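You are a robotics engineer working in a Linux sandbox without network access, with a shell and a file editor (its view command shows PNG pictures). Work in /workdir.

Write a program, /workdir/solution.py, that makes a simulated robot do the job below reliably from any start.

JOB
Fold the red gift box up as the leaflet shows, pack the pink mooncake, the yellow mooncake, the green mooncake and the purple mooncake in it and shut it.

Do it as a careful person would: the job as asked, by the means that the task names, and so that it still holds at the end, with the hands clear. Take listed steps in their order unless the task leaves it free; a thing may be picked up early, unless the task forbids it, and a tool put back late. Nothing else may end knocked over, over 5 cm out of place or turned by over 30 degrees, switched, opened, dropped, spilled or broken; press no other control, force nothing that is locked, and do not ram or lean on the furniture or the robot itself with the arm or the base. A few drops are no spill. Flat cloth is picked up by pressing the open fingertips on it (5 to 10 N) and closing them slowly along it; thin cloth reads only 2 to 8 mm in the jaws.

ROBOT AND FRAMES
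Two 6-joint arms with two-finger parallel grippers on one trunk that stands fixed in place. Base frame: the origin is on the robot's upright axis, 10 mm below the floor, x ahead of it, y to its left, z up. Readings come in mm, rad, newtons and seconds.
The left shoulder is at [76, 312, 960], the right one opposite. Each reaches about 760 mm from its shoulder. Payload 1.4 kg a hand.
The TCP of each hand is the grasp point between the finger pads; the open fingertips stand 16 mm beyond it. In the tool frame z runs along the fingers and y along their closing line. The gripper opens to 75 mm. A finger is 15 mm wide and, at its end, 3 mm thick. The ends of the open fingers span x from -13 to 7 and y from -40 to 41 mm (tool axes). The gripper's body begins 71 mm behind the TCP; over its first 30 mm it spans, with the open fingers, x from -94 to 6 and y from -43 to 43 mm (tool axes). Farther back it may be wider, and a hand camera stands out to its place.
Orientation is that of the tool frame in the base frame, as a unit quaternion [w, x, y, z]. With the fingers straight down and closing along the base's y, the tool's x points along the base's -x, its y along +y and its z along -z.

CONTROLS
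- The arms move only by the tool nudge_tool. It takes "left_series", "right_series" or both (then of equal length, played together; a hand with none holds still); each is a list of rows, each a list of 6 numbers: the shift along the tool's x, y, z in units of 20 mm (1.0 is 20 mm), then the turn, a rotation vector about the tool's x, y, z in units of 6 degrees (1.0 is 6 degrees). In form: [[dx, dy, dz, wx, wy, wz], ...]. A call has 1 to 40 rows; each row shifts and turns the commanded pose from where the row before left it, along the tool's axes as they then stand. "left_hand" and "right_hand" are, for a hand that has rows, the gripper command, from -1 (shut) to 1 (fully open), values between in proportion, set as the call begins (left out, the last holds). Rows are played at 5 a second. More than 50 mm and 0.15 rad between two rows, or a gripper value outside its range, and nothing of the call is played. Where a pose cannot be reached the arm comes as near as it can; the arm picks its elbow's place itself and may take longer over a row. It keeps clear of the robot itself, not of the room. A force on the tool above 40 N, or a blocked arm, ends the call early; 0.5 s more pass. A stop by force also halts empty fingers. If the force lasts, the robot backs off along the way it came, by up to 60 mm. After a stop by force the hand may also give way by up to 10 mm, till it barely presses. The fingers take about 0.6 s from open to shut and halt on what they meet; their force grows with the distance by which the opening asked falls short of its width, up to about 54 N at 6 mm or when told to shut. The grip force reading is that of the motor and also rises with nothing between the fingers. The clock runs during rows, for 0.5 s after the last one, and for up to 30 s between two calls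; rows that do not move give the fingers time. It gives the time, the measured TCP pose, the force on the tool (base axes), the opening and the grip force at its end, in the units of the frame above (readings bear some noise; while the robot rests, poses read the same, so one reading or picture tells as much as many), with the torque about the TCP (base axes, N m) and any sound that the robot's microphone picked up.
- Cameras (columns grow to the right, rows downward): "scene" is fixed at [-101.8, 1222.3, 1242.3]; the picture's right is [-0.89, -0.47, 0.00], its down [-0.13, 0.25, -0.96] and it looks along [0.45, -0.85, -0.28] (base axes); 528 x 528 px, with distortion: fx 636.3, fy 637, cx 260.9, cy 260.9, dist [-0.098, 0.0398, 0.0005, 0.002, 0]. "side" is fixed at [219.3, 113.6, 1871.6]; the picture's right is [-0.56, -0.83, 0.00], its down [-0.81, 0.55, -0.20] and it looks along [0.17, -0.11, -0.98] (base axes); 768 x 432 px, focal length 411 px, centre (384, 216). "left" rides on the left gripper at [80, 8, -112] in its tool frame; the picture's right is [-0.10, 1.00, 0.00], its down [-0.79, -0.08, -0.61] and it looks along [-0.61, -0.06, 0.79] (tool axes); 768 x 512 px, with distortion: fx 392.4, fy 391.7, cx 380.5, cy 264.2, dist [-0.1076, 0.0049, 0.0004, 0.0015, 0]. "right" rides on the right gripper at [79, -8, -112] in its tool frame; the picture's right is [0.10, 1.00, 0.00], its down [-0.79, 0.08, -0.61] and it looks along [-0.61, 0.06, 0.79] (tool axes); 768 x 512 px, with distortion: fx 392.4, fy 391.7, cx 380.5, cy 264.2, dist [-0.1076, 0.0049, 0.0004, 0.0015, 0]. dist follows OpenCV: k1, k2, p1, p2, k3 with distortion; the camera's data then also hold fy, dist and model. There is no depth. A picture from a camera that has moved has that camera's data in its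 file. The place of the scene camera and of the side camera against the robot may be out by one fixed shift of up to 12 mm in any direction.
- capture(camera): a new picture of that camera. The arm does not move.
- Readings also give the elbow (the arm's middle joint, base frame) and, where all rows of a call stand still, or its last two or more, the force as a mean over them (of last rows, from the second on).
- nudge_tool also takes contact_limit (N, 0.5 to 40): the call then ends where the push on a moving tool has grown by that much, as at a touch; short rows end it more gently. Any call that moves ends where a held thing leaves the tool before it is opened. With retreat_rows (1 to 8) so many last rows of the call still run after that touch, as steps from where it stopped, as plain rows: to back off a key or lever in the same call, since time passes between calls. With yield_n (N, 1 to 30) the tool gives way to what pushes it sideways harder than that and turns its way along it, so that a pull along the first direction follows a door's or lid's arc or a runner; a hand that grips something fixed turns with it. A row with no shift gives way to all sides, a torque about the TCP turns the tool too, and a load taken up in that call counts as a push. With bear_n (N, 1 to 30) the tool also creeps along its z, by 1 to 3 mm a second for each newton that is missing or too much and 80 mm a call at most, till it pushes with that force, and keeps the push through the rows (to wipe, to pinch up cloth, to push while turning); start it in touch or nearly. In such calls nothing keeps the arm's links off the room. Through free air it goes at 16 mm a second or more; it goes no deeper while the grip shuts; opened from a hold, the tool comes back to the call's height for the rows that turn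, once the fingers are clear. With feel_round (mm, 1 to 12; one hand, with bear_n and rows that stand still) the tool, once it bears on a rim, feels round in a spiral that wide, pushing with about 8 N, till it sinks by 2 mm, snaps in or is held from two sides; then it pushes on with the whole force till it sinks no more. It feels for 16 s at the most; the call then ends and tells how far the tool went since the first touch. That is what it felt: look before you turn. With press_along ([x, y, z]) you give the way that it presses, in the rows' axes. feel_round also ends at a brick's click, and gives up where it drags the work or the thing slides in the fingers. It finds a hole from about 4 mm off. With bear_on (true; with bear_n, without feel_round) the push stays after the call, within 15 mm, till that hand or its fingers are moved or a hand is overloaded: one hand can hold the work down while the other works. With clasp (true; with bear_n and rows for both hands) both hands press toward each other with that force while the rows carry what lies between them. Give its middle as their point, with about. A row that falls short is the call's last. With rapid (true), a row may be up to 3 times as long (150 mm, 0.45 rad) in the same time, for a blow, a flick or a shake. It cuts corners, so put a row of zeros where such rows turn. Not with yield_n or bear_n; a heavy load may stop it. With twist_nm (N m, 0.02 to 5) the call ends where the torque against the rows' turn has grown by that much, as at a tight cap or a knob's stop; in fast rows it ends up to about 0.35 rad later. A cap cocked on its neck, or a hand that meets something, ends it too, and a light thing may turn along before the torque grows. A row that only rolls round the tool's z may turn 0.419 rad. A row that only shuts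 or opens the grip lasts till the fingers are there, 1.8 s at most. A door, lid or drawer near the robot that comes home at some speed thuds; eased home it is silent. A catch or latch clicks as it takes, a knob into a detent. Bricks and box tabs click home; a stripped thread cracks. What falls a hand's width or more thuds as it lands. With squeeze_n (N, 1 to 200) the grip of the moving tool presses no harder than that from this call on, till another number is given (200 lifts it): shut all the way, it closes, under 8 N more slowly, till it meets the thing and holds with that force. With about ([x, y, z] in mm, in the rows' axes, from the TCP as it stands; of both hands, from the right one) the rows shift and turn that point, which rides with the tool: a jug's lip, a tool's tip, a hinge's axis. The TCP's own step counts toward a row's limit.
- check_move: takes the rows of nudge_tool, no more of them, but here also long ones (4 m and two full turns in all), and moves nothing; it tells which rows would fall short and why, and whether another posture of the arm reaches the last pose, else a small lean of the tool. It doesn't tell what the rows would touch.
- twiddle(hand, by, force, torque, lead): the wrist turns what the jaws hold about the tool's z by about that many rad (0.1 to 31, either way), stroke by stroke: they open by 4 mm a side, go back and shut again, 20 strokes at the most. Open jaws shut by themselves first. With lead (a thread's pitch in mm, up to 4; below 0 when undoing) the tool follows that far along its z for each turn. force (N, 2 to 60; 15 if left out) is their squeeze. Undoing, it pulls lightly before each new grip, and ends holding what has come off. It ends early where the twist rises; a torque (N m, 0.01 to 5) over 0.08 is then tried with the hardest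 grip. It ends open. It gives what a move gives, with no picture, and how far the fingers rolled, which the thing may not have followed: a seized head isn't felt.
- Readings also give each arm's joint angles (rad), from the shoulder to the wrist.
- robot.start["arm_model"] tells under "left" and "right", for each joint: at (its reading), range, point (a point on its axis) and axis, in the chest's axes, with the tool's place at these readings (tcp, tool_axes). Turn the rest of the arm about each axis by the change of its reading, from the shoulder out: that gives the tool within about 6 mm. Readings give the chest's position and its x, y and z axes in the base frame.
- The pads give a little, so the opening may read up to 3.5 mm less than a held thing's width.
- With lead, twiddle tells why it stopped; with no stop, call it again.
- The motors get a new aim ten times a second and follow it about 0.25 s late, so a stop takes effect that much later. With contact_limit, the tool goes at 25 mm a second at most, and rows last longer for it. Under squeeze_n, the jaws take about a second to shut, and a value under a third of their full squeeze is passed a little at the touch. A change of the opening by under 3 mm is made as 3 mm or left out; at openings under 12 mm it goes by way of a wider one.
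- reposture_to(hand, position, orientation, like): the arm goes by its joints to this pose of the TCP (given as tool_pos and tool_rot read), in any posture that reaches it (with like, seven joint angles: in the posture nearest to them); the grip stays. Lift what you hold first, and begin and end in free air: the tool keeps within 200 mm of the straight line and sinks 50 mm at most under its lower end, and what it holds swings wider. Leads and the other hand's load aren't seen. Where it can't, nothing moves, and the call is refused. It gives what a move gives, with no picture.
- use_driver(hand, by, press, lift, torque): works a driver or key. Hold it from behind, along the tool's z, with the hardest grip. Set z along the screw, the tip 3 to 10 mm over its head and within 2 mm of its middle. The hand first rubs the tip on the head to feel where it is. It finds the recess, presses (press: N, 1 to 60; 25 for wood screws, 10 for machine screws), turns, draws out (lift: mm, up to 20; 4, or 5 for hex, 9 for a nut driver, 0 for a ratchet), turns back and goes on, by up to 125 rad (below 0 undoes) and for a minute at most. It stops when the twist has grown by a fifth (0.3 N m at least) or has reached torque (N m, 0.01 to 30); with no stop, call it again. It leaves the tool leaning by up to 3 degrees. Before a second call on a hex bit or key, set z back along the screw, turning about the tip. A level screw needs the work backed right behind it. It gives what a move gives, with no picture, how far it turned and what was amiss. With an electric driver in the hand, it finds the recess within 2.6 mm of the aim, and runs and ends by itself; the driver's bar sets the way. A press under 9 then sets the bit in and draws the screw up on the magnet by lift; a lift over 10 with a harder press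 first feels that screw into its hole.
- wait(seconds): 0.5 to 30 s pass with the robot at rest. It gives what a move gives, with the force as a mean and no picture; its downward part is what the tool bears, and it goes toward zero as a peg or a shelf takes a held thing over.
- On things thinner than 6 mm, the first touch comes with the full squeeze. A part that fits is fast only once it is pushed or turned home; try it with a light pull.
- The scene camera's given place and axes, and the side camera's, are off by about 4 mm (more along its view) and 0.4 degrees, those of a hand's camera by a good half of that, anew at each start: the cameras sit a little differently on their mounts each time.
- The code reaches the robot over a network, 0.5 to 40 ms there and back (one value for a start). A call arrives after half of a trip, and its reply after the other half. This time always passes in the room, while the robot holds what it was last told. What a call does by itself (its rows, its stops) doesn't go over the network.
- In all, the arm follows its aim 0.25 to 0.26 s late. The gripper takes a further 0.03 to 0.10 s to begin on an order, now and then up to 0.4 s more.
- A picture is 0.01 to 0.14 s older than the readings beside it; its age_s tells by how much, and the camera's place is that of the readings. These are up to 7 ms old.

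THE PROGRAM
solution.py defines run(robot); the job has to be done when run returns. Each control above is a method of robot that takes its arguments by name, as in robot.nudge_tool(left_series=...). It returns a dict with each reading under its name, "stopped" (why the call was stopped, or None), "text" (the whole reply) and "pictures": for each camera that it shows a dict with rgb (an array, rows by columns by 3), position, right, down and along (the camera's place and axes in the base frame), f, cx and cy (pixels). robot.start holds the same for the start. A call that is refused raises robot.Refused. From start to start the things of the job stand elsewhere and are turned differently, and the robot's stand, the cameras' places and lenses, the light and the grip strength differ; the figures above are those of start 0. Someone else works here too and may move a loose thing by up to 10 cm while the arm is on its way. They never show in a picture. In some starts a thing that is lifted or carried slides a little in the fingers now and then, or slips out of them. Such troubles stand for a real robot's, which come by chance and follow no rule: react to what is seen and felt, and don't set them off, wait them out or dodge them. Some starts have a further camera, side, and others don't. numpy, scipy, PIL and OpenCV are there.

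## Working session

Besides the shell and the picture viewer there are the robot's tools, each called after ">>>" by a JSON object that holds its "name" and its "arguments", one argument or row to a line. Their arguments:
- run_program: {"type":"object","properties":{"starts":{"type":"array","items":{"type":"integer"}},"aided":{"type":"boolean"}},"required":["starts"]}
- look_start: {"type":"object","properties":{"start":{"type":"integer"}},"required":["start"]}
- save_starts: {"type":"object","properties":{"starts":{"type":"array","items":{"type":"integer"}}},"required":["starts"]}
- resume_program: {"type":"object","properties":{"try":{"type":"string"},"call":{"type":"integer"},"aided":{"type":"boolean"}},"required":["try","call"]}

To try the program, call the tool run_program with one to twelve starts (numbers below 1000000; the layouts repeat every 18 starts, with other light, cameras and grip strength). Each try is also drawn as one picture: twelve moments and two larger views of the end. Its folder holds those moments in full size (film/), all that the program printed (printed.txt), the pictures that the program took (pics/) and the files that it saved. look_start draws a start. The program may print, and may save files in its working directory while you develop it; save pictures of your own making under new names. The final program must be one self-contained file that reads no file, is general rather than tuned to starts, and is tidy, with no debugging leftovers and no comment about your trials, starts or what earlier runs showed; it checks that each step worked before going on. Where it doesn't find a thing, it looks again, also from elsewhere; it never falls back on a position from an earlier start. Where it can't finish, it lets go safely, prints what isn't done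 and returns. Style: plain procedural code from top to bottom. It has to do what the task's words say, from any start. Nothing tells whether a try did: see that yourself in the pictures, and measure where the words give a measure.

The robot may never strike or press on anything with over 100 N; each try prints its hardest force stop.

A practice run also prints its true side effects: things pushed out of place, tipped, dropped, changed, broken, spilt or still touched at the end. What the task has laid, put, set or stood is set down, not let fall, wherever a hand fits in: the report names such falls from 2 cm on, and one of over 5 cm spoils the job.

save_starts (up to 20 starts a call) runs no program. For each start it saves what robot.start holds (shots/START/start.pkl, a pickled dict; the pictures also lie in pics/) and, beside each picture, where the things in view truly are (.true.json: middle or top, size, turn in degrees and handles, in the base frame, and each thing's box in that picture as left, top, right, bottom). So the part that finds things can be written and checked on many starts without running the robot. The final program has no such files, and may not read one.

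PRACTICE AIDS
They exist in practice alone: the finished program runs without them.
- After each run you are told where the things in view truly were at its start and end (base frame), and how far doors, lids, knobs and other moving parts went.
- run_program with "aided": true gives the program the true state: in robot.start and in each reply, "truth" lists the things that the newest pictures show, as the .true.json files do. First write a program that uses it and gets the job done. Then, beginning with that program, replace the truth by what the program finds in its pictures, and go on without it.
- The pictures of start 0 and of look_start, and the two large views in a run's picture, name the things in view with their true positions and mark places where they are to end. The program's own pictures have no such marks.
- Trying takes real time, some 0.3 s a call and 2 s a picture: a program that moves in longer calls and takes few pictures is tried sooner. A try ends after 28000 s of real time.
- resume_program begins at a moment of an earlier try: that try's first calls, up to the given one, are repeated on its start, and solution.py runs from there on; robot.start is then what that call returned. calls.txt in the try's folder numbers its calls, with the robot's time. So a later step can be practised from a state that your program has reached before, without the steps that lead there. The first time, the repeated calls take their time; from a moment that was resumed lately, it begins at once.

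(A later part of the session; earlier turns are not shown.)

```bash
cd /workdir && cat src/d_cakes.py src/e_place.py
```

```text
# ---------------------------------------------------------------- handling the mooncakes

SLOTS = {"pink": (32, 31, 35), "yellow": (32, -24, 20), "green": (-32, 31, 35), "purple": (-32, -24, 20)}  # u, v, tilt


def edge_points(solids):
    return np.unique(np.vstack([np.linspace(solid, point, 7).reshape(-1, 3) for solid in solids for point in solid]).round(), axis=0)


FINGER_POINTS = edge_points([np.vstack(pair) for pair in zip(FINGER_SECTIONS, FINGER_SECTIONS[1:])])
BODY_POINTS = edge_points(HAND_BODY)


def obstacles(wanted, berth=15):
    """A map of the heights that a hand has to stay above on its way to a mooncake."""
    heights = np.zeros(GRID.shape[:2], np.float32)
    for colour in cakes.keys() - {wanted}:
        cv2.fillConvexPoly(heights, cv2.convexHull(np.int32(cells(cake_corners(cakes[colour])).round())), 26)
    berth += 3 * notes["scrapes"]
    heights[(GRID[..., 0] < CHEST + berth) & (abs(GRID[..., 1]) < 440 + berth)] = 885 + berth - belief[2]
    heights[np.hypot(GRID[..., 0] - 70, abs(GRID[..., 1]) - 300) < 75 + berth] = 999
    return cv2.dilate(np.max([heights, footprint(belief), notes["leaflet"]], axis=0), np.ones((3, 3)))


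def clearance(goal, gap, heights):
    fingers = [(FINGER_POINTS + [0, gap / 2, 0]) * [1, s, 1] for s in (-1, 1)]
    points = goal[0] + np.vstack(fingers + [BODY_POINTS]) @ goal[1].T
    return (points[:, 2] - belief[2] - pick(heights, cells(points))).min()


def over(x, y, yaw, tilt, height, back=0):
    """A goal for a hand that holds a mooncake this high above the table, or is drawn back from there."""
    tool = turn("z", yaw) @ turn("y", -tilt) @ DOWN
    return [x, y, belief[2]] + turn("z", yaw) @ [-tilt / 7, 0, 10 + height] - back * tool[:, 2], tool, FREE


def bearing_of(hand, place):
    return np.degrees(np.arctan2(place[1] + 300 * SIDE[hand], place[0] - 60))


def grasp_for(hand, cake, tilts, heights, slants=(0,)):
    """The first place, yaw and tilt with which a hand gets round a mooncake, or None."""
    yaws = sorted(cake[2] + np.arange(0, 360, 90), key=lambda yaw: abs(wrap(yaw - bearing_of(hand, cake))))
    for grasp in ((*cake[:2], yaw + slant, tilt) for slant in slants for tilt in tilts for yaw in yaws[:3]):
        if joints_for(hand, *over(*grasp, 0))[1] > 0.02 and clearance(over(*grasp, 0), 70, heights) > 2:
            return grasp


def find_cake(robot, colour):
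    """Look for a mooncake all over the table."""
    for view in ((350, 260, 1010, 0, 30), (300, 380, 980, 25, 10), (330, 200, 1040, -35, 10), (230, 430, 960, 0, 0)):
        cake = spot_cake(look_around(robot, *view) + [photograph(robot, camera) for camera in fixed_cameras(robot)], colour)
        if cake is not None:
            cakes[colour] = cake
            return
    raise Unfinished(f"the {colour} mooncake was not found")


def keep_track(shots):
    """Note the mooncakes that are plainly not where they were."""
    for colour in cakes:
        cake = spot_cake(shots, colour)
        if cake is not None and 35 < np.linalg.norm((cake - cakes[colour])[:2]) < 200:
            say('   TRACK', colour, cake - cakes[colour])
            cakes[colour] = cake


def has_cake(hand):
    return 43 < arms[hand]["gap"] < 53


def watch_cake(robot, hand, colour):
    """Follow a mooncake with a hand's camera till it lies still; tell whether it is in view."""
    for _ in range(8):
        before, cake = cakes[colour], spot_cake([photograph(robot, hand)], colour)
        say('   spot', colour, cake if cake is None else cake - cakes[colour])
        if cake is None:
            return False
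        cakes[colour] = cake
        if np.linalg.norm((cake - before)[:2]) < 2:
            break
        robot.wait(seconds=0.5)
    return True


def take_cake(robot, hand, colour, grasp):
    """Take hold of a mooncake; tell whether that worked. If not, its place has been looked up again."""
    heights, believed = obstacles(colour), cakes[colour]
    hover = next((way for way in ((30, 50), (30, 25)) if clearance(over(*grasp, way[0] - 15, way[1] + 10), 70, heights) > 2), (45, 0))
    move(robot, {hand: [over(*grasp, 60 + hover[0], hover[1]), over(*grasp, *hover)]}, gap=70, squeeze_n=200, speed=200, rest=0.2)
    if watch_cake(robot, hand, colour):
        shift = cakes[colour] - believed
        if np.linalg.norm(shift[:2]) > 15 or abs(wrap(shift[2], 90)) > 12:
            move(robot, {hand: [over(*grasp, 60 + hover[0], hover[1])]})
            return False
        grasp = (*cakes[colour][:2], grasp[2] + wrap(shift[2], 90), grasp[3])
        move(robot, {hand: [over(*grasp, 28), over(*grasp, 0)]}, speed=50, rest=0.2)
        grip(robot, hand, 0, 4, 2.4)
        if has_cake(hand):
            arms[hand]["taken"] = colour, grasp
            return True
        grip(robot, hand, 75)
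    move(robot, {hand: [over(*grasp, 65), over(*grasp, 140)]})
    find_cake(robot, colour)
    return False


def spare_place(hand, colour, tilt, allowed, heights):
    """A grasp that sets a mooncake down at an allowed place, if possible near, roomy and handy; or None."""
    places = GRID[::3, ::3][allowed[::3, ::3]]
    away = {name: np.linalg.norm(places - cake[:2], axis=1) for name, cake in cakes.items()}
    crowding = sum(np.maximum(100 - away[name], 0) * (name != colour) for name in cakes)
    stretch = np.linalg.norm(places - [60, -300 * SIDE[hand]], axis=1)
    for index in np.argsort(away[colour] + 10 * crowding + 300 * (stretch > 495 + 2 * SLOTS[colour][2])):
        for swing in (0, -45, 45) if crowding[index] < 22 and stretch[index] < 640 else ():
            grasp = grasp_for(hand, (*places[index], bearing_of(hand, places[index]) + swing), [tilt], heights)
            if grasp:
                return grasp


def plan_move(colour, zone):
    """A hand, and its grasps at both ends, for moving a mooncake well into a zone of the map; or None."""
    heights, near_leaflet = obstacles(colour), cv2.dilate(notes["leaflet"], np.ones((17, 17))) > 0
    allowed = cv2.erode(np.uint8(zone & (on_table(GRID) > 30) & ~near_leaflet), np.ones((7, 7))) > 0
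    for berth in (15, 5, 0):
        for hand in sorted(HANDS, key=lambda hand: SIDE[hand] * cakes[colour][1]):
            grasp = grasp_for(hand, cakes[colour], (15, 25, 35, 42, 48, -10, -20), obstacles(colour, berth), (0, -15, 15))
            place = grasp and spare_place(hand, colour, grasp[3], allowed, heights)
            if place:
                return hand, colour, grasp, place


def set_down(robot, hand, colour, place, height=44):
    """Carry the held mooncake to a place on the table; tell whether it stayed in the fingers."""
    move(robot, {hand: [shifted(hand, aim_of(hand), height * UP), over(*place, height), over(*place, 18)]}, speed=120, rest=0.2)
    if has_cake(hand):
        move(robot, {hand: [over(*place, -1)]}, speed=35, rest=0.2)
        cakes[colour] = np.array(place[:3])
    arrived, arms[hand]["taken"] = has_cake(hand), None
    grip(robot, hand, 64)
    move(robot, {hand: [shifted(hand, aim_of(hand), rise * UP) for rise in (35, 120)]})
    return arrived


def move_cake(robot, hand, colour, grasp, place):
    if take_cake(robot, hand, colour, grasp) and not set_down(robot, hand, colour, place):
        find_cake(robot, colour)
    park(robot, [hand])


# ---------------------------------------------------------------- laying the blank ready

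NEAR, FAR = 338, 395  # how far ahead the box lies for raising its first walls, and for the rest
OUTLINE = np.vstack([rim[::8, :2] for rim in RIMS.values()])


def room_for(place, heading):
    """The pose nearest to this one in which the blank lies on the table, clear of the leaflet and the robot."""
    room = cv2.distanceTransform(np.uint8((notes["leaflet"] == 0) & (GRID[..., 0] > CHEST - 35)), cv2.DIST_L2, 5) * CELL
    places, axes = GRID[np.linalg.norm(GRID - place, axis=-1) < 250], turn("z", -heading)[:2, :2]
    crowding = np.maximum(10 - pick(room, cells(places[:, None] + OUTLINE @ axes)), 0).sum(1)
    overhang = np.maximum(-on_table(places[:, None] + FACES["floor"][:, :2] @ axes).min(1), 0)
    return np.r_[places[(np.linalg.norm((places - place) * [1.5, 1], axis=1) + 3 * crowding + 20 * overhang).argmin()], heading]


def work_place():
    """The pose for raising the first walls: straight ahead if there is room, else aside and turned to the robot."""
    x, y, heading = room_for((NEAR, 0), -90)
    return x, y, heading + y / 24


def route():
    """The poses through which the blank is slid to where it is folded."""
    x, y, heading = work_place()
    swing, shift = wrap(heading - belief[3]), (x, y) - belief[:2]
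    count = int(max(abs(swing) / 40, np.linalg.norm(shift) / 130)) + 1
    return [room_for(belief[:2] + shift * share, belief[3] + swing * share) for share in np.linspace(0, 1, count + 1)[1:]]


def out_of_the_way():
    """A map of the places where a mooncake is safe from the sliding blank and the folding hands."""
    poses, swept = np.array([belief[[0, 1, 3]], *route()]), 0
    for step in np.arange(0, len(poses) - 0.9, 0.25):
        x, y, heading = between(step, range(len(poses)), poses)
        swept = swept + footprint(np.r_[x, y, belief[2], heading, belief[4:]])
    ahead, left = GRID[..., 0] - FAR, GRID[..., 1] - poses[-1, 1]
    safe = cv2.distanceTransform(np.uint8(swept == 0), cv2.DIST_L2, 5) * CELL > 40
    marks = (-110, -80, 110, 140)
    return safe & ((left > np.interp(ahead, marks, (285, 350, 350, 235))) | (-left > np.interp(ahead, marks, (285, 350, 350, 285))))


def next_move():
    """How to move one of the mooncakes that are in the way, or None."""
    safe = out_of_the_way()
    in_the_way = [colour for colour in cakes if pick(safe, cells(cakes[colour][None]))[0] < 0.5]
    say('awkward', in_the_way)
    return next(filter(None, (plan_move(colour, safe) for colour in sorted(in_the_way, key=lambda name: cakes[name][0]))), None)


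def make_room(robot):
    for _ in range(12):
        plan = next_move()
        if plan is None:
            return
        move_cake(robot, *plan)


def too_far():
    """The mooncakes that lie beyond where a hand can grasp them."""
    return [colour for colour, (x, y, _) in cakes.items()
            if np.hypot(x - 60, abs(y) - 300) > 620 and not plan_move(colour, out_of_the_way())]


def sweep_nearer(robot, colour):
    """With the side of the outstretched fingers, push a far mooncake inward and toward the robot."""
    hand = "left" if cakes[colour][1] > 0 else "right"
    s, bearing = SIDE[hand], bearing_of(hand, cakes[colour])
    mount = np.array([60, -300 * s, belief[2]])
    distance = np.linalg.norm((cakes[colour] - mount)[:2])

    def beside(aside, height):
        swing = turn("z", bearing + np.degrees(s * aside / distance))
        return mount + swing @ [min(distance + 8 - aside / 3, 747), 0, height], swing @ turn("y", -58) @ DOWN @ turn("z", 90 * s), FREE

    if min(clearance(beside(aside, 25), 0, notes["leaflet"]) for aside in (-55, 0, 50)) > 0:
        move(robot, {hand: [beside(-55, 120), beside(-55, 45)]}, gap=0, rest=0.2)
        move(robot, {hand: [beside(-55, 17), beside(-25, 17), beside(50, 17), beside(42, 45)]}, speed=35)
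        move(robot, {hand: [beside(40, 120)]})
        park(robot, [hand])
        find_cake(robot, colour)


def drag(robot, x, y, heading):
    """Slide the blank over the table under a fingertip of each hand."""
    swing, start = wrap(heading - belief[3]), belief[:3].copy()
    def way(hand, share, height=0.0, push=0.0):
        spot = lambda t: start + t * (np.r_[x, y, start[2]] - start) + turn("z", swing * (t - 0.5)) @ [0, -108 * SIDE[hand], 0]
        ahead = spot(share + 0.01) - spot(share)
        tool = turn("x", 35 * SIDE[hand]) @ turn("z", 90 * SIDE[hand]) @ DOWN
        return spot(share) + sole(tool) + (CARD + height) * UP, tool, push * (0.55 * ahead / (np.linalg.norm(ahead) + 1e-6) - UP)
    move(robot, {hand: [way(hand, 0, 100), way(hand, 0, 14)] for hand in HANDS}, gap=0, rest=0.2)
    move(robot, {hand: [way(hand, 0, -2), (*way(hand, 0)[:2], -9 * UP)] for hand in HANDS}, speed=35)
    move(robot, {hand: [way(hand, share, 0, 9) for share in np.linspace(0, 1, 7)] for hand in HANDS}, speed=70)
    move(robot, {hand: [(*where(hand), -8 * UP), way(hand, 1, 4), way(hand, 1, 60)] for hand in HANDS})
    belief[[0, 1, 3]] = x, y, wrap(heading)


def lay_ready(robot):
    def in_place():
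        pose = route()[0]
        return np.abs((pose[:2] - belief[:2]) / [12, 20]).max() < 1 and abs(wrap(pose[2] - belief[3])) < 5

    look(robot)
    make_room(robot)
    for _ in until(lambda: in_place() and not too_far(), 14, "the things could not be laid ready"):
        if in_place():
            sweep_nearer(robot, too_far()[0])
        else:
            drag(robot, *route()[0])
        keep_track(look(robot, slid=20))
        make_room(robot)
    notes["place"] = np.maximum(work_place(), [FAR, -np.inf, -np.inf])
```

```bash
cd /workdir && cat src/f_walls.py src/g_sides.py
```

```text
# ---------------------------------------------------------------- the front and back walls

def reach(hand, goals):
    return min(joints_for(hand, *box_pose(hand, *goal))[1] for goal in goals)


def hold(robot, hand, u, v, attitude, push=(0, 0, -20), gap=0):
    go(robot, hand, ((u + 20, v - 30, 110), attitude), ((u, v - 15, 65), attitude), ((u, v, 15), attitude), gap=gap, speed=200, rest=0.2)
    go(robot, hand, ((u, v, 1), attitude), speed=35)
    move(robot, {hand: [shifted(hand, where(hand), push=push)]}, lead=0)


def let_go(robot, hand, shift=(20, 0, 100)):
    pose = where(hand)
    move(robot, {hand: [shifted(hand, pose, way) for way in (3 * UP, 12 * UP, shift)]})


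def curl_wing(robot, hand):
    """Bend up a lid wing that lies flat: one finger pins the lid, and the other lifts the wing's edge as the hand rolls."""
    rake = next((r for r in (25, 35) if reach(hand, [((88, 195, 24), (0, -40, r)), ((93, 195, 0), (0, 0, r))]) > 0.08), 42)
    inward, push = np.array([-1.0, 0, 0]), -19 * UP
    middle, along = np.array([98.0, 195, 0]), shifted(hand, where(hand), push=inward)[2]
    go(robot, hand, (middle + 70 * UP, (0, 2, rake)), (middle + 14 * UP, (0, 2, rake)), gap=68, rest=0.4)
    middle[:2] += (middle - in_box(hand))[:2] * 0.5
    go(robot, hand, (middle - UP, (0, 2, rake)), speed=30)
    middle = in_box(hand) * [1, 1, 0] + UP
    go(robot, hand, (middle, (0, 3.5, rake), push))
    for lean in np.arange(2.6, -1.5, -0.7):  # till both fingers bear
        go(robot, hand, (middle, (0, lean, rake), push))
        if np.cross(along, UP) @ arms[hand]["torque"] > -0.1:
            break
    go(robot, hand, (middle, (0, lean, rake), push), gap=0, squeeze_n=12, rest=0.6)
    pin = middle + 38 * inward
    for a in np.linspace(3, 36, 6):
        push = push + 0.5 * (np.interp(a, (8, 16), (3, 5)) + along @ arms[hand]["force"]) * inward
        goal = pin + (arms[hand]["gap"] / 2 + 4) * (sin(a + 2) * UP - cos(a + 2) * inward), (0, -a, rake), push - a / 10 * UP
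        if arms[hand]["gap"] < 45 or reach(hand, [goal]) < 0.02:
            break
        go(robot, hand, goal, rest=1.6 * (a == 36))
    move(robot, {hand: [(*aim_of(hand), -10 * UP)]}, gap=min(75, arms[hand]["gap"] + 6), squeeze_n=200)
    let_go(robot, hand, 50 * UP - 25 * inward)


def on_panel(hand, panel, spot, angles, clear=0.0):
    """A spot just outside a panel, and the way that folds it, with creases at these angles (mirrored box frame)."""
    state = belief.copy()
    state[BOX] = 0
    state[[FOLD[name] for name in angles]] = list(angles.values())
    rotation, shift = panel_frames(state)[panel]
    mirror = np.array([SIDE[hand], 1, 1])
    return np.maximum((rotation @ (mirror * [*spot, -clear]) + shift) * mirror, (-999, -999, 0.5)), rotation[:, 2] * mirror


def back_wall(robot, hand):
    """Raise the lid and back wall as one, on a finger slid in under the lid's bent wing."""
    def fork(a, force):
        place, normal = on_panel(hand, "lid", (80, 190), {"back wall": a}, 1)
        return np.maximum(place, (0, 0, 4)), (0.8 * a, 67, np.interp(a, (0, 50), (10, 0))), normal * force, 37.5
    go(robot, hand, ((160, 190, 50), (0, 67, 10), FREE, 37.5), gap=75)
    hold(robot, OTHER[hand], 45, -25, (90, 42, 10), (0, 0, -24))
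    go(robot, hand, ((150, 190, 14), (0, 67, 10), FREE, 37.5), rest=0.4)
    go(robot, hand, ((135, 190, 4), (0, 67, 10), FREE, 37.5), fork(0, 0), speed=35)
    go(robot, hand, *[fork(a, 3) for a in (5, 15, 30, 45, 60, 80, 100)], speed=80, rest=2)
    go(robot, hand, fork(75, 0), fork(50, 0))
    move(robot, {hand: [shifted(hand, aim_of(hand), (80, -15, 20))]})
    let_go(robot, OTHER[hand], (80, 0, 60))


def on_wall(hand, a, depth=30, push=(0, 0, 0)):
    """A goal with the front wall between the jaws when it stands at this angle."""
    return hinged(box_pose(hand, (42 + 0.3 * (30 - depth), -64, 60 - depth), (90, 36, 0)), -64, 0, 90 - a, push)


def has_card(hand):
    return 1 < arms[hand]["gap"] < 5


def front_wall(robot, hand):
    """Rock the blank up by pressing its lid flat, pinch the raised front wall, and bend it while lowering it."""
    other, bend = OTHER[hand], angle("back wall")
    def on_lid(a, clear=2):
        return on_panel(other, "lid", (20, 160), {"back wall": a}, -clear)[0], (90, 22, 18)
    def rocked(a, floor, depth=30):
        return hinged(on_wall(hand, a, depth), 64, 0, -floor)
    go(robot, other, ((150, 60, 150), (80, 22, 18)), on_lid(bend, 25), gap=0)
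    go(robot, other, *[on_lid(a) for a in np.linspace(bend, 2, 6)], speed=50)
    move(robot, {hand: [box_pose(hand, (150, -80, 230), (80, 40, 30)), rocked(0, bend - 3, -30)]}, gap=60, rest=0.2)
    move(robot, {hand: [rocked(0, bend - 3)]}, speed=70)
    grip(robot, hand, 0, 40, 1.4)
    if not has_card(hand):
        move(robot, {hand: [rocked(0, bend, -40), box_pose(hand, (150, -80, 230), (80, 40, 30))]}, gap=60, squeeze_n=200)
        go(robot, other, on_lid(bend / 2), on_lid(bend, 25), speed=50)
        return
    go(robot, other, ((30, 155, 30), (90, 22, 18)), ((200, 130, 110), (80, 30, 15)), ((260, 60, 200), (40, 30, 15)))
    move(robot, {hand: [rocked(90 * t, (bend - 3) * (1 - t)) for t in np.linspace(0.2, 1, 5)]}, speed=70)
    move(robot, {hand: [on_wall(hand, a, 30, -4 * UP) for a in (110, 130)]}, speed=70, rest=3)
    move(robot, {hand: [on_wall(hand, a, 30, -2 * UP) for a in (110, 90)]}, speed=70)
    notes["holder"] = hand
    carry(robot, hand)
    clasp(robot, None)


def press_crease(robot, hand, face):
    """Press a wall that is bent far inward until its ears give a little, so that it springs back to upright."""
    go(robot, hand, face(140, 8), rest=0.2, speed=60)
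    first = in_box(hand)[2]
    for force in np.arange(11, 25, 1.5):
        go(robot, hand, face(132 + force, force), rest=0.2)
        if in_box(hand)[2] < first - 6:
            break
    robot.wait(seconds=5)


def set_back(robot, hand):
    name = "back wall"
    def face(a, force, down=0, v=104, u=50):
        place, normal = on_panel(hand, name, (u, v), {name: a}, 5)
        return place, (0, np.interp(a, (100, 140), (68, 42)), 0), normal * force - down * UP
    start = angle(name) - 10
    go(robot, hand, face(90, 0, 0, 180, 190), face(start, 0, 0, 180, 160), gap=0)
    hold(robot, OTHER[hand], 135, -18, (25, 50, 0), (0, 0, -24))
    go(robot, hand, face(start, 0, 0, 180), face(90, 1.5, 0, 180), face(112, 2, 0, 178), speed=100)
    go(robot, hand, face(114, 1.5, 3, 170), face(125, 2, 4, 130), face(135, 2, 5, 110), speed=60)
    press_crease(robot, hand, lambda a, force: face(a, 3, force - 2))
    go(robot, hand, face(138, 2, 3), face(115, 0, 0, 125), face(95, 0, 0, 150), face(75, 0, 0, 170), face(75, 0, 0, 180, 170), speed=100)
    let_go(robot, OTHER[hand], (60, 0, 120))


def clasp(robot, hand):
    """Have this hand, or none, hold the box down by its front wall."""
    holder = notes["holder"]
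    if hand not in (holder, None):
        attitude, v = (90, 36, 0), on_panel(hand, "front wall", (42, -115), {})[0][1]
        go(robot, hand, ((75, v - 10, 130), attitude), ((44, v, 70), attitude), gap=45, speed=200, rest=0.2)
        go(robot, hand, ((42, (v - 130) / 3, 30), attitude), speed=70)
        go(robot, hand, ((42, -64, 30), attitude), gap=0, squeeze_n=25, rest=0.6)
        grip(robot, hand, 0, 25)
        if not has_card(hand):
            raise Unfinished("the front wall could not be held")
        belief[FOLD["front wall"]] = 90
    if holder not in (hand, None):
        pose = where(holder)
        move(robot, {holder: [shifted(holder, pose, 2 * UP)]})
        grip(robot, holder, 45, seconds=0.4)
        move(robot, {holder: [shifted(holder, pose, way) for way in (55 * UP, (60, -15, 100), (150, 0, 130))]})
    notes["holder"] = hand
    if hand and has_strayed():
        carry(robot, hand)
        look(robot, slid=10)
    if hand:
        bear_down(robot, hand)


def has_strayed():
    return (np.abs(wrap(belief[[0, 1, 3]] - notes["place"])) > [30, 30, 8]).any()


def carry(robot, hand):
    """Slide the clasped box to the place where it is folded."""
    (place, tool), (x, y, heading) = aim_of(hand), notes["place"]
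    swing = turn("z", heading - belief[3])
    move(robot, {hand: [([x, y, belief[2]] + swing @ (place - belief[:3]), swing @ tool, FREE)]}, speed=70, rest=0.2)
    belief[[0, 1, 3]] = x, y, heading


def bear_down(robot, hand, force=15):
    move(robot, {hand: [shifted(hand, where(hand), push=-force * UP)]}, lead=0)


def raise_back(robot):
    for _ in until(lambda: angle("back wall") > 32, 6, "the back wall did not rise"):
        if angle("right lid wing") < 11:
            work(robot, curl_wing, "right", {"right lid wing": 20})
        else:
            work(robot, back_wall, "right", {"back wall": 48})


def raise_front(robot):
    for _ in until(lambda: angle("front wall") > 45, 3, "the front wall did not rise"):
        work(robot, front_wall, "left", {"front wall": 71, "back wall": angle("back wall") - 5}, 8)


def stand_back_wall(robot):
    for attempt in until(lambda: angle("back wall") > 82, 3, "the back wall does not stay up"):
        if attempt == 2 and angle("back wall") > 76:
            return
        if has_strayed():
            clasp(robot, "left")
            clasp(robot, None)
            look(robot, {"front wall": 71})
        hand = "right" if on_table(box_pose("left", (146, -66, 0))[0]) > -10 else "left"
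        work(robot, set_back, hand, {"back wall": 90, "left back ear": -15, "right back ear": -15})


# ---------------------------------------------------------------- the ears and side walls

def ear_goal(hand, end, a, force=0.0):
    name = f"{hand} {end} ear"
    place, normal = on_panel(hand, name, (126, 83 if end == "back" else -83), {name: a}, 6)
    return place, between(a, (55, 142), ((0, 59, 0), (-25, 52, 42) if end == 'back' else (-12, 53, 20))), normal * force


def ear(robot, hand, end):
    start = ear_goal(hand, end, angle(f"{hand} {end} ear"))[0][1]
    start += (start - 64 * np.sign(start)) * 0.5 + 16 * np.sign(start)
    go(robot, hand, ((215, start, 80), (0, 60, 0)), gap=0)
    go(robot, hand, ((185, start, 32), (0, 60, 0)), ((122, start, 23), (0, 60, 0)), speed=100, rest=0.2)
    go(robot, hand, *[ear_goal(hand, end, a, 1.2) for a in (-10, 10, 30, 55, 80, 104, 125, 146)], speed=60, rest=3)
    go(robot, hand, *[ear_goal(hand, end, a) for a in (120, 90, 55)], speed=100)
    move(robot, {hand: [shifted(hand, aim_of(hand), (60, 0, 20))]})


def both_ears(robot, hand):
    ear(robot, hand, "back")
    ear(robot, hand, "front")


def right_back_wall(robot, hand):
    def face(a, force, u=45):
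        place, normal = on_panel(hand, "back wall", (u, 175), {"back wall": a}, 7)
        return place, (0, 66, 0), normal * force
    start = angle("back wall") - 12
    go(robot, hand, ((200, 70, 150), (0, 60, 0)), face(start, 0, 160), face(start, 0), gap=0)
    go(robot, hand, face(88 + angle('lid') / 2, 0.5), speed=30, rest=1)
    go(robot, hand, face(80, 0), face(80, 0, 160), ((200, 70, 150), (0, 60, 0)), speed=100)


def outer_wall(robot, hand):
    name, other = hand + " outer wall", OTHER[hand]
    def fork(a, force):
        place, normal = on_panel(hand, name, (155, -22), {name: a}, 2)
        return np.maximum(place, (0, -99, 6)), between(a, (0, 90), ((0, 67, 0), (0, 55, 20))), normal * force, 37.5
    held = aim_of(other)
    go(robot, hand, ((235, -22, 60), (0, 67, 0), FREE, 37.5), gap=75)
    move(robot, {other: [shifted(other, held, 42 * UP)]}, speed=80)
    go(robot, hand, ((226, -22, 14), (0, 67, 0), FREE, 37.5), speed=60, rest=0.2)
    go(robot, hand, ((218, -22, 6), (0, 67, 0), FREE, 37.5), fork(0, 0), speed=50)
    move(robot, {other: [shifted(other, held)], hand: [box_pose(hand, *fork(6, 1))]}, speed=40)
    bear_down(robot, other)
    go(robot, hand, *[fork(a, 3) for a in (15, 30, 45, 60, 75, 90, 100)], speed=60, rest=2)
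    snap(robot, 'scene', hand)
    go(robot, hand, fork(70, 0), fork(35, 0), *[((230, -22, z), (0, 60, 10), FREE, 37.5) for z in (40, 90)], speed=100)


def inner_wall(robot, hand):
    """Roll a side's inner wall over the ears, squeeze it against the outer one, and press it down till its tabs click."""
    other, earlier = OTHER[hand], notes["clicks"] - notes["tabs"][hand]

    def tip(u, z, lean, push=FREE):
        return (u, 5, z), (0, lean, 32), push, -27

    def locked():
        notes["tabs"][hand] = notes["clicks"] - earlier
        return notes["tabs"][hand] >= 2

    move(robot, {other: [hinged(where(other), -64, 0, 2, -15 * UP)]})
    go(robot, hand, tip(215, 110, 55), tip(205, 65, 55), gap=52)
    go(robot, hand, tip(160, 55, 55), tip(125, 80, 45, (-1, 0, 0.5)), tip(93, 90, 32, (-2, 0, 0)), speed=70)
    go(robot, hand, tip(76, 88, 22, (-3.5, 0, -1.5)), tip(60, 78, 14, (-2, 0, -3.5)), tip(54, 61, 8, (0, 0, -5)), speed=40)
    go(robot, hand, tip(54, 42, 5, (0, 0, -4)), tip(60, 26, 3, (0, 0, -3)), ((86, 5, 20), (0, 0, 28)), speed=40)
    grip(robot, hand, 26)
    go(robot, hand, ((82, 0, 4), (0, 3, 22)), speed=40)
    for _ in range(8):
        grip(robot, hand, 0, 45, 1.2)
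        grip(robot, hand, 0, 4, 1.2)
        if arms[hand]["gap"] < 11:
            break
    for force, squeeze in ((0, 0), (7, 20), (7, 45), (11, 20), (14, 45), (14, 30)):
        if not locked():
            go(robot, hand, ((84.5, 24 + 0.6 * force, 12 + 0.5 * force), (0, 0, 50 + 0.2 * force), -force * UP), speed=40, rest=0.2)
        if squeeze and not locked():
            grip(robot, hand, 14)
        if squeeze and not locked():
            grip(robot, hand, 0, squeeze, 1.2)
    move(robot, {hand: [shifted(hand, where(hand), 2 * UP)]})
    grip(robot, hand, 40)
    go(robot, hand, ((86, 0, 80), (0, 0, 35)), ((150, -20, 130), (0, 20, 20)))
    if locked():
        settle({f"{hand} {name}": a for name, a in (("outer wall", 90), ("wall top", 80), ("inner wall", 99), ("front ear", 90), ("back ear", 90))})


def lean_lid_back(robot, hand):
    def face(a, force):
        place, normal = on_panel(hand, "lid", (35, 215), {"lid": a}, -5)
        return place, (0, 35, 52), -normal * force
    start = angle("lid") + 14
    go(robot, hand, ((150, 0, 160), (0, 35, 40)), face(start, 0), gap=0)
    go(robot, hand, face(-15, 2), face(-45, 2), speed=70, rest=2)
    go(robot, hand, face(-20, 0), face(5, 0), ((150, 0, 160), (0, 35, 40)), speed=100)


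def fold_ears_of(robot, hand):
    clasp(robot, OTHER[hand])
    look(robot)
    work(robot, both_ears, hand, {f"{hand} {end} ear": 82 for end in ("back", "front")})


def fold_ears(robot):
    for hand in HANDS:
        for _ in until(lambda: min(angle(hand + " back ear"), angle(hand + " front ear")) > 60, 3, f"the {hand} ears do not stay in"):
            fold_ears_of(robot, hand)


def raise_sides(robot):
    for hand in HANDS[::-1]:
        for attempt in until(lambda: angle(hand + " outer wall") > 32, 3, f"the {hand} side wall did not rise"):
            if attempt:
                fold_ears_of(robot, hand)
            clasp(robot, OTHER[hand])
            work(robot, outer_wall, hand, {hand + " outer wall": 49, "back wall": angle("back wall") - 4})


def lock_sides(robot):
    for hand in HANDS:
        for _ in until(lambda: notes["tabs"][hand] >= 2, 3, f"the {hand} wall's tabs did not click into their slots"):
            clasp(robot, OTHER[hand])
            if hand == "right" and angle("lid") > -8:
                work(robot, lean_lid_back, hand, {"lid": -15})
            if angle("back wall") < 85:
                work(robot, right_back_wall, hand, {"back wall": 87})
            work(robot, inner_wall, hand, {hand + " outer wall": 90, hand + " wall top": 81, hand + " inner wall": 98})
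    settle({"front wall": 90, "back wall": 90})
```

```bash
cd /workdir && cat src/h_pack.py src/i_lid.py src/y_run.py src/z_dev.py exp/j.py
```

```text
# ---------------------------------------------------------------- packing

def lay_in(robot, hand, colour):
    """Carry the held mooncake to its place in the box; tell whether it stayed in the fingers."""
    u, v, tilt = SLOTS[colour] * np.array([SIDE[hand], 1, 1])
    (place, tool), attitude, snug, low = where(hand), (0, 0, tilt), 7 * (v > 0), in_box(hand)[2]
    v -= (cakes[colour] - place)[:2] @ np.cross(tool[:, 1], UP)[:2]
    move(robot, {hand: [shifted(hand, aim_of(hand), 48 * UP), box_pose(hand, (240, 0, 60), attitude)]}, speed=120)
    if has_cake(hand):
        way = (150, -15, 97), (u + 10, min(v, 10), 97), (u, min(v, 20), 75), (u, v, 45)
        go(robot, hand, *[(goal, attitude) for goal in way], speed=120, rest=0.2)
    for way in (((u, v, low + 24), (u, v + snug, low + 14), (u, v + snug, low + 8)), ((u, v + snug, low + 3),), ((u, v + snug, low - 1),)):
        if has_cake(hand):
            go(robot, hand, *[(goal, attitude) for goal in way], speed=35, rest=0.2)
            if arms[hand]["force"][2] > 3.5:
                break
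    arrived = has_cake(hand)
    grip(robot, hand, 54)
    arms[hand]["taken"], pose = None, aim_of(hand)
    move(robot, {hand: [shifted(hand, pose, (0, -4, 34))]}, speed=70)
    move(robot, {hand: [shifted(hand, pose, (0, -12, 80)), box_pose(hand, (200, -20, 120), attitude)]})
    return arrived


def shows_in_box(shots, colour):
    """Whether a hand's picture shows a mooncake's colour through the box's opening."""
    rim = belief[:3] + corners((-78, 78), (-58, 58), (58,)) @ turn("z", -belief[3])
    return any(cv2.pointPolygonTest(cv2.convexHull(np.float32(project(shot, camera_pose(shot, belief), rim))), patch.mean(0), False) > 0
               for shot in shots if shot["camera"] in HANDS for patch in colour_patches(shot, colour) if cv2.contourArea(patch) > 300)


def pack(robot):
    clasp(robot, None)
    look(robot)
    for colour in SLOTS:
        for _ in until(lambda: colour not in cakes, 9, f"the {colour} mooncake is not packed"):
            hand = "left" if cakes[colour][1] > belief[1] else "right"
            grasp = grasp_for(hand, cakes[colour], SLOTS[colour][2] + np.array([0, 4, -4]), obstacles(colour))
            go(robot, hand, ((260, np.clip(cakes[colour][0] - belief[0] - 80, 0, 160), 150), (20, 10, 25)), speed=200)
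            if grasp is None:
                plan = plan_move(colour, (abs(GRID - belief[:2] - [20, -310 * SIDE[hand]]) < [110, 130]).all(-1))
                if plan is None:
                    raise Unfinished(f"the {colour} mooncake is out of reach")
                move_cake(robot, *plan)
            elif take_cake(robot, hand, colour, grasp):
                before = belief[:2].copy()
                arrived = lay_in(robot, hand, colour)
                seen = shows_in_box(look(robot), colour)
                say('   PACKED', colour, arrived, seen)
                if seen or arrived and np.linalg.norm(belief[:2] - before) < 15:
                    del cakes[colour]
                else:
                    find_cake(robot, colour)


# ---------------------------------------------------------------- the lid

def on_flap(hand, panel, spot, slant, angles, back=0.0):
    """A goal with one of the lid's flaps between the jaws, the fingers slanting inward from above."""
    state, s = belief.copy(), SIDE[hand]
    state[[FOLD[name] for name in angles]] = list(angles.values())
    rotation, shift = panel_frames(state)[panel]
    along, across = np.array([-s * sin(slant), -cos(slant), 0]), np.array([s * cos(slant), -sin(slant), 0])
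    return rotation @ ([s * spot[0], spot[1], 0] - back * along) + shift, rotation @ np.array([across, np.cross(along, across), along]).T, FREE


def twist_flap(robot, hand, name, spot, slant, stages):
    def flap(lid, a, back=0.0):
        return on_flap(hand, name, spot, slant, {"lid": lid, name: a}, back)
    def meet(back):
        return flap(angle("lid"), angle(name), back)[0], *flap(max(angle("lid"), 0), angle(name))[1:]
    move(robot, {hand: [box_pose(hand, (220, 0, 170), (60, 40, 10)), meet(60), meet(35)]}, gap=40, rest=0.2)
    move(robot, {hand: [meet(0)]}, speed=70)
    grip(robot, hand, 0, 25, 1.2)
    move(robot, {hand: [flap(*stage) for stage in stages]}, speed=70, rest=3)
    snap(robot, 'scene')
    lid, a = stages[-1]
    move(robot, {hand: [flap(lid, 0.8 * a), flap(lid / 2, 0.58 * a)]}, speed=70)
    grip(robot, hand, 25)
    move(robot, {hand: [flap(lid / 2, 0.58 * a, 50), box_pose(hand, (200, -20, 180), (40, 40, 20))]})


def lid_wing(robot, hand):
    twist_flap(robot, hand, hand + " lid wing", (108, 203), 55, [(6, a) for a in (20, 40, 60, 80, 100)])


def tuck_flap(robot, hand):
    twist_flap(robot, hand, "tuck flap", (45, 266), 68, [(0, 15), (-6, 35), (-12, 55), (-16, 75), (-18, 95)])


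def set_wing(robot, hand):
    """Push a bent lid wing on over the lid and pinch its crease flat, so that it springs back to square."""
    def jaws(u, ahead, force=0.0):
        return on_panel(hand, "lid", (u, 185), {}, -ahead)[0], (90, 77, 0), (-force, 0, 0)

    go(robot, hand, ((220, 30, 150), (80, 60, 0)), jaws(150, -2), gap=58)
    go(robot, hand, jaws(118, -2), speed=50, rest=0.2)
    go(robot, hand, jaws(95, -2, 1), jaws(70, 0, 3), jaws(52, 0, 2), speed=50)
    grip(robot, hand, 0, 12, 3)
    if 4.5 < arms[hand]["gap"] < 10:
        settle({hand + " lid wing": 98})
    go(robot, hand, jaws(52, 28), gap=75, squeeze_n=200, speed=25)
    go(robot, hand, jaws(125, 28), ((220, 30, 150), (80, 60, 0)), speed=100)


def shut_lid(robot, hand):
    """Lower the lid by its tuck flap, guide that in behind the front wall, and press the lid home.

    The lower finger holds the flap in while the upper one keeps the lid from springing up.
    """
    other, lid, tuck = OTHER[hand], angle("lid"), angle("tuck flap")
    def on_tuck(a, b, force=0.0, down=0.0, radius=34, gap=50, clear=1):
        a = max(a, lid)
        place, normal = on_panel(hand, "tuck flap", (0, 246.3 + radius), {"lid": a, "tuck flap": b}, clear)
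        return place, (90, 15, np.interp(a + b, (45, 110), (18, 52))), force * normal - down * UP + (lid > 40) * min(force, 1.7) * UP, -gap / 2
    def on_lid(a, rake, push=FREE, clear=1):
        return on_panel(hand, "lid", (0, 222), {"lid": a}, clear)[0], (90, 15, rake), push, 18
    go(robot, other, ((200, 100, 120), (0, 50, 0)), ((110, 95, 40), (0, 52, 0)), gap=0)
    go(robot, hand, ((150, 20, 240), (70, 45, 15)), on_tuck(lid, tuck, radius=42, clear=24), gap=50, rest=0.2)
    go(robot, hand, on_tuck(lid, tuck, radius=34 + lid / 8), *[on_tuck(a, tuck + 6, 1.5) for a in (10, 25, 36) if a > lid], speed=50)
    go(robot, other, ((5, 80, 14), (8, 52, 0)), rest=0.2, speed=100)
    go(robot, other, ((0, 73, 1), (8, 52, 0)), speed=35)
    bear_down(robot, other, 14)
    belief[:3] += turn("z", belief[3]) @ [0, 2, 0]
    go(robot, hand, on_tuck(42, 78, 3), on_tuck(48, 95, 4.3, 0.7), on_tuck(54, 106, 4.5, 1.6), speed=25)
    go(robot, hand, on_tuck(55, 107, 4.5, 1.7, 35, 36), gap=36)
    go(robot, hand, on_tuck(62, 113, 4.5, 2.2, 37, 36), on_lid(68, 48, (0, 3.5, -2.5)), on_lid(74, 33, (0, 1, -3)),
       on_lid(82, 12, -4 * UP), on_lid(90, -6, -8 * UP), speed=25, rest=3)
    go(robot, hand, on_lid(88, -6), on_lid(84, 0, clear=50), speed=35)
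    go(robot, hand, ((40, -20, 190), (90, 35, 0)))
    let_go(robot, other, (140, 20, 50))


def press_lid(robot, hand):
    go(robot, hand, ((60, -45, 150), (90, 30, 10)), ((0, -45, 110), (90, 30, 10)), gap=0)
    go(robot, hand, ((0, -48, 63), (90, 30, 10), -3 * UP), ((0, -48, 60), (90, 30, 10), -12 * UP), speed=35, rest=6)
    go(robot, hand, ((0, -48, 66), (90, 30, 10)), ((0, -48, 100), (90, 30, 10)), speed=35)


def fold_lid_flaps(robot):
    for hand in HANDS:
        wing = hand + " lid wing"
        for _ in until(lambda: wing in notes["settled"], 6, "the lid's flaps do not stay folded"):
            if notes["holder"] != OTHER[hand]:
                clasp(robot, OTHER[hand])
                look(robot)
            if angle(wing) < 40:
                work(robot, lid_wing, hand, {wing: 55, "lid": 0})
            elif hand == "right" and angle("tuck flap") < 35:
                work(robot, tuck_flap, hand, {"tuck flap": 49, "lid": 0})
            else:
                work(robot, set_wing, hand, {wing: 60, "lid": 0})
    clasp(robot, None)


def shut(robot):
    look(robot)
    for _ in until(lambda: angle("lid") > 84, 3, "the lid is not shut"):
        work(robot, press_lid if angle("lid") > 70 else shut_lid, "right", {"lid": 90, "tuck flap": 90})


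# ---------------------------------------------------------------- the job

STEPS = {"finding the things": find_things, "laying the blank ready": lay_ready, "raising the back wall": raise_back,
         "raising the front wall": raise_front, "standing the back wall upright": stand_back_wall,
         "folding the ears in": fold_ears, "raising the side walls": raise_sides, "locking the side walls": lock_sides,
         "packing the mooncakes": pack, "folding the lid's flaps": fold_lid_flaps, "shutting the lid": shut}


def free_hands(robot):
    """Put a held mooncake back where it was taken, and let go of the box."""
    take_readings(robot.wait(seconds=0.5))
    start_afresh(robot)
    for hand in HANDS:
        if arms[hand]["taken"]:
            set_down(robot, hand, *arms[hand]["taken"], 95)
    withdraw(robot)


def succeeds(robot, step):
    try:
        step(robot)
    except (Unfinished, robot.Refused) as trouble:
        print(f"Trouble: {trouble}")
        say('MISHAP', trouble)
        return False
    return True


def carry_out(robot, step):
    """Do a step, starting on it anew after a mishap; tell whether it got done."""
    for _ in range(3):
        if succeeds(robot, step):
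            return True
        succeeds(robot, free_hands)
        if step is not find_things:
            succeeds(robot, lambda robot: look(robot, slid=15))
    return False


def run(robot):
    take_readings(robot.start)
    for arm in arms.values():
        arm.update(told=arm["read"], aim=arm["joints"], drift=np.zeros(6), push=FREE, mount=FREE, taken=None, unsure=False)
    left = list(STEPS)
    while left and carry_out(robot, STEPS[left[0]]):
        left.pop(0)
    succeeds(robot, lambda robot: park(robot, HANDS))
    print("Not done: " + ", ".join(left) + "." if left else "The box is folded, packed and shut.")



# ======== development harness
import pickle as _pk, sys as _sys
np.set_printoptions(precision=1, suppress=True, linewidth=200)
D = dict(n=0, log=[], tr={}, shown={}, sur=False, quiet=False)
def say(*a):
    if D['sur']:
        if not D['quiet']: print(*a)
    else:
        with open('out.txt', 'a') as f: print(*a, file=f)
def _short(n): return ''.join(w[0] for w in n.replace('red gift box ', '').split()).upper()
def fmt(v, d=0): return '(' + ' '.join(('%.' + str(d) + 'f') % (round(x, d) + 0.) for x in v) + ')'
def _state(full=False):
    o = []
    for n, t in D['tr'].items():
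        if 'now' in t: s = '%d' % round(t['now'])
        elif 'yaw' in t and 'centre' in t: s = '%.0f,%.0f,%.0f/%.0f' % (*t['centre'], t['yaw']) + ('t%d' % t['tilt'] if t.get('tilt', 0) >= 1 else '')
        else: continue
        v = np.array([t['now']] if 'now' in t else [*t['centre'], t['yaw'], t.get('tilt', 0)])
        if (full and s != '0') or np.abs(v - D['shown'].get(n, 0)).max() > (1.5 if 'now' in t else 2.5): o.append(_short(n) + '=' + s); D['shown'][n] = v
    return ' '.join(sorted(o))
def _lf():
    if 'leaflet' in notes and 'lf' not in D: D['lf'] = cv2.imencode('.png', np.uint8(notes['leaflet'] / 2))[1]
    return D.get('lf')
def _notes(nt):
    nt = dict(nt or {}); cakes.clear(); cakes.update(nt.pop('cakes', {})); lf = nt.pop('lf', None); notes.update(nt)
    if lf is not None: notes['leaflet'] = np.float32(cv2.imdecode(lf, 0)) * 2
def _saved(): return _pk.dumps((belief, covariance, arms, D['n'], dict(D['tr'], off={'off': D['off']}) if 'off' in D else D['tr'], dict({k: v for k, v in notes.items() if k != 'leaflet'}, cakes=cakes, lf=_lf())))
_MID = {'inner wall': (181.5, 0), 'front ear': (113.5, -91.8), 'back ear': (113.5, 91.8), 'wall top': (150, 0), 'outer wall': (117.6, 0), 'front wall': (0, -93), 'back wall': (0, 93), 'lid wing': (98.3, 186.3), 'lid': (0, 184.3), 'tuck flap': (0, 272)}
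def _infer(truth):
    T = {t['name'][13:]: t for t in truth if 'now' in t}; B = D['tr'].get('red gift box')
    if D['sur'] or not T or not B or B.get('tilt', 0) > 1: return
    up = lambda n: [] if n == 'floor' else [n] + up(PANELS[n][0])
    hid = sorted({p for n in T for p in up(n)} - set(T))
    if not hid: return
    st = np.zeros(74); st[:4] = *B['centre'][:2], B['centre'][2] - 1.25, B['yaw']
    for n in CREASES: st[FOLD[n]] = true_angle(n)
    ix = [FOLD[n] for n in hid]; x0 = st[ix].copy()
    def res(x):
        st[ix] = x; F = panel_frames(st); r = [(x - x0) * .03]
        for n, t in T.items():
            u, v = _MID[n.replace('left ', '').replace('right ', '')]; r.append(F[n][0] @ [-u if 'left' in n else u, v, 0] + F[n][1] - t['centre'])
        return np.concatenate(r)
    for n, x, o in zip(hid, least_squares(res, x0, max_nfev=8).x, x0):
        if abs(x - o) > 3: D['tr']['red gift box ' + n] = dict(name=n, now=x)
class _Spy:
    def __init__(o, r):
        o.r = r; o.start = r.start; o.Refused = r.Refused; o.keep(r.start, 0)
    def keep(o, r, n=1):
        D['n'] += n; D['last'] = r; D['t'] = r.get('t', D.get('t', 0))
        for t in r.get('truth') or []: D['tr'][t['name']] = t
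        _infer(r.get('truth') or [])
        if not D['sur']: D['log'].append(dict(r, n=D['n'], saved=_saved()))
        s = [l for l in (r.get('text') or '').split('\n') if 'of reach' in l or 'sound' in l or 'heard' in l or 'click' in l or 'thud' in l]
        if s and n: say('   SOUND', s)
        return r
    def __getattr__(o, k): return lambda **a: o.keep(getattr(o.r, k)(**a))
_move = move
def move(robot, ways, **k):
    f = _sys._getframe(1)
    while f.f_code.co_name in ('go',): f = f.f_back
    n = len(list(ways.values())[0])
    if D.get('split') and n > 1 and f.f_code.co_name in D['split']:
        for i in range(n): r = move(robot, {h: w[i:i + 1] for h, w in ways.items()}, **dict(k, rest=k.get('rest', 0) * (i == n - 1)))
        return r
    try: return _move(robot, ways, **k)
    finally:
        o = []
        for h in ways:
            B = turn('z', -belief[3]) * np.array([[SIDE[h]], [1], [1]]); a = B @ (aim_of(h)[0] - sole(aim_of(h)[1]) - belief[:3]); m = min(joints_for(h, *w)[1] for w in ways[h])
            o += [h[0] + fmt(a) + 'e' + fmt(in_box(h) - a) + 'F' + fmt(B @ arms[h]['force']) + ('g%.1f/%.0f' % (arms[h]['gap'], D['last'].get(h + '_gripper_force', 0)) if 1 < arms[h]['gap'] < 74 else '') + ('LIM%.2f' % m if m < .02 else '')]
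        say(D['n'], f.f_code.co_name[:7], *o, _state(), D['last'].get('hits', ''), (D['last'].get('stopped') or '')[:70])
        if D['sur']: robot.r.shot('%d' % D['n'])
_grip = grip
def grip(robot, h, *a, **k):
    r = _grip(robot, h, *a, **k); say(D['n'], 'grip', h[0], a, fmt(in_box(h)), 'g%.1f/%.0f' % (arms[h]['gap'], r.get(h + '_gripper_force', 0)), _state(), r['stopped'] or ''); return r
def true_angle(n): return D["tr"].get("red gift box " + n, {}).get("now") or 0
def from_truth(folds=True):
    t = D['tr']['red gift box']; belief[:4] = *t['centre'][:2], t['centre'][2] - 1.25, t['yaw']
    for n in CREASES if folds else (): belief[FOLD[n]] = true_angle(n) or 0
def refresh():
    if 'off' not in D:
        b = belief[:4].copy(); from_truth(); D['off'] = b - belief[:4]
    z = belief[2]; from_truth(); belief[:4] += D['off']; belief[2] = z
def snap(robot, *cams):
    if D.get('snap'):
        for c in cams: robot.capture(camera=c)
def truth_state():
    t = D['tr']['red gift box']; st = belief.copy(); st[[0, 1, 3]] = *t['centre'][:2], t['yaw']
    D.setdefault('off', np.r_[belief[:3] - st[:3], wrap(belief[3] - st[3])]); st[:4] += D['off']
    for n in CREASES: st[FOLD[n]] = true_angle(n)
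    return st
_look = look
def look(robot, expected={}, slid=4):
    D['log'].append(dict(n=-1, look=(expected, slid), saved=_saved()))
    shots = _look(robot, expected, slid)
    if 'red gift box' not in D['tr']:
        say(D['n'], 'LOOK', fmt([100 * agreement(s, belief)[0] for s in shots]), fmt(belief[[0, 1, 3]]), *['%s=%.0f' % (_short(n), angle(n)) for n in CREASES if abs(angle(n)) > 3]); return shots
    st = truth_state(); e = belief - st; e[3] = wrap(e[3])
    say(D['n'], 'LOOK', fmt([100 * agreement(s, belief)[0] for s in shots]), 'e' + fmt(e[[0, 1, 3]], 1), *['%s=%.0f%+.0f' % (_short(n), true_angle(n), e[FOLD[n]]) for n in CREASES if n in expected or abs(e[FOLD[n]]) > 6])
    if D.get('cheat'):
        bad = np.abs(e[:20]) > np.r_[6, 6, 9, 4, [10] * 16]; belief[:20][bad] = st[:20][bad]
    return shots
def job(robot, last=None):
    for name, step in STEPS.items():
        if name not in notes['done']:
            say(D['n'], 'STEP', name, 't=%.0f' % D['last'].get('t', 0), _state(True))
            if not carry_out(robot, step): raise Unfinished(name)
            notes['done'].append(name)
            [e for e in D['log'] if e['n'] == D['n']][-1]['saved'] = _saved()
        if step is last: return
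    park(robot, HANDS)
def run(robot):
    take_readings(robot.start) if 'left_tool_pos' in robot.start else None
    if globals().get('SAVED'):
        import zlib; here = np.r_[robot.start['left_tool_pos'], robot.start['right_tool_pos']] if 'left_tool_pos' in robot.start else 0
        b, c, a, D['n'], D['tr'], nt = _pk.loads(zlib.decompress(min(SAVED, key=lambda s: np.linalg.norm(np.array(s[0]) - here))[1])); belief[:62] = b[:62]; covariance[:62, :62] = c[:62, :62]; arms.update(a)
        _notes(nt)
        D.update(D['tr'].pop('off', {}))
        if 'left_tool_pos' in robot.start: take_readings(robot.start)
    else:
        for arm in arms.values(): arm.update(told=arm['read'], aim=arm['joints'], drift=np.zeros(6), push=np.zeros(3), mount=np.zeros(3), taken=None, unsure=False)
    robot = _Spy(robot)
    try: main(robot)
    except Unfinished as e: say('UNFINISHED', e)
    finally:
        say('END t=%.0f' % D.get('t', 0), _state(True))
        if not D['sur']:
            for e in D['log']:
                e['pictures'] = {c: dict(p, rgb=cv2.imencode('.jpg', p['rgb'], [1, 96])[1]) for c, p in (e.get('pictures') or {}).items()}
            _pk.dump(D['log'], open('log.pkl', 'wb'))
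def main(robot):
    job(robot)
```

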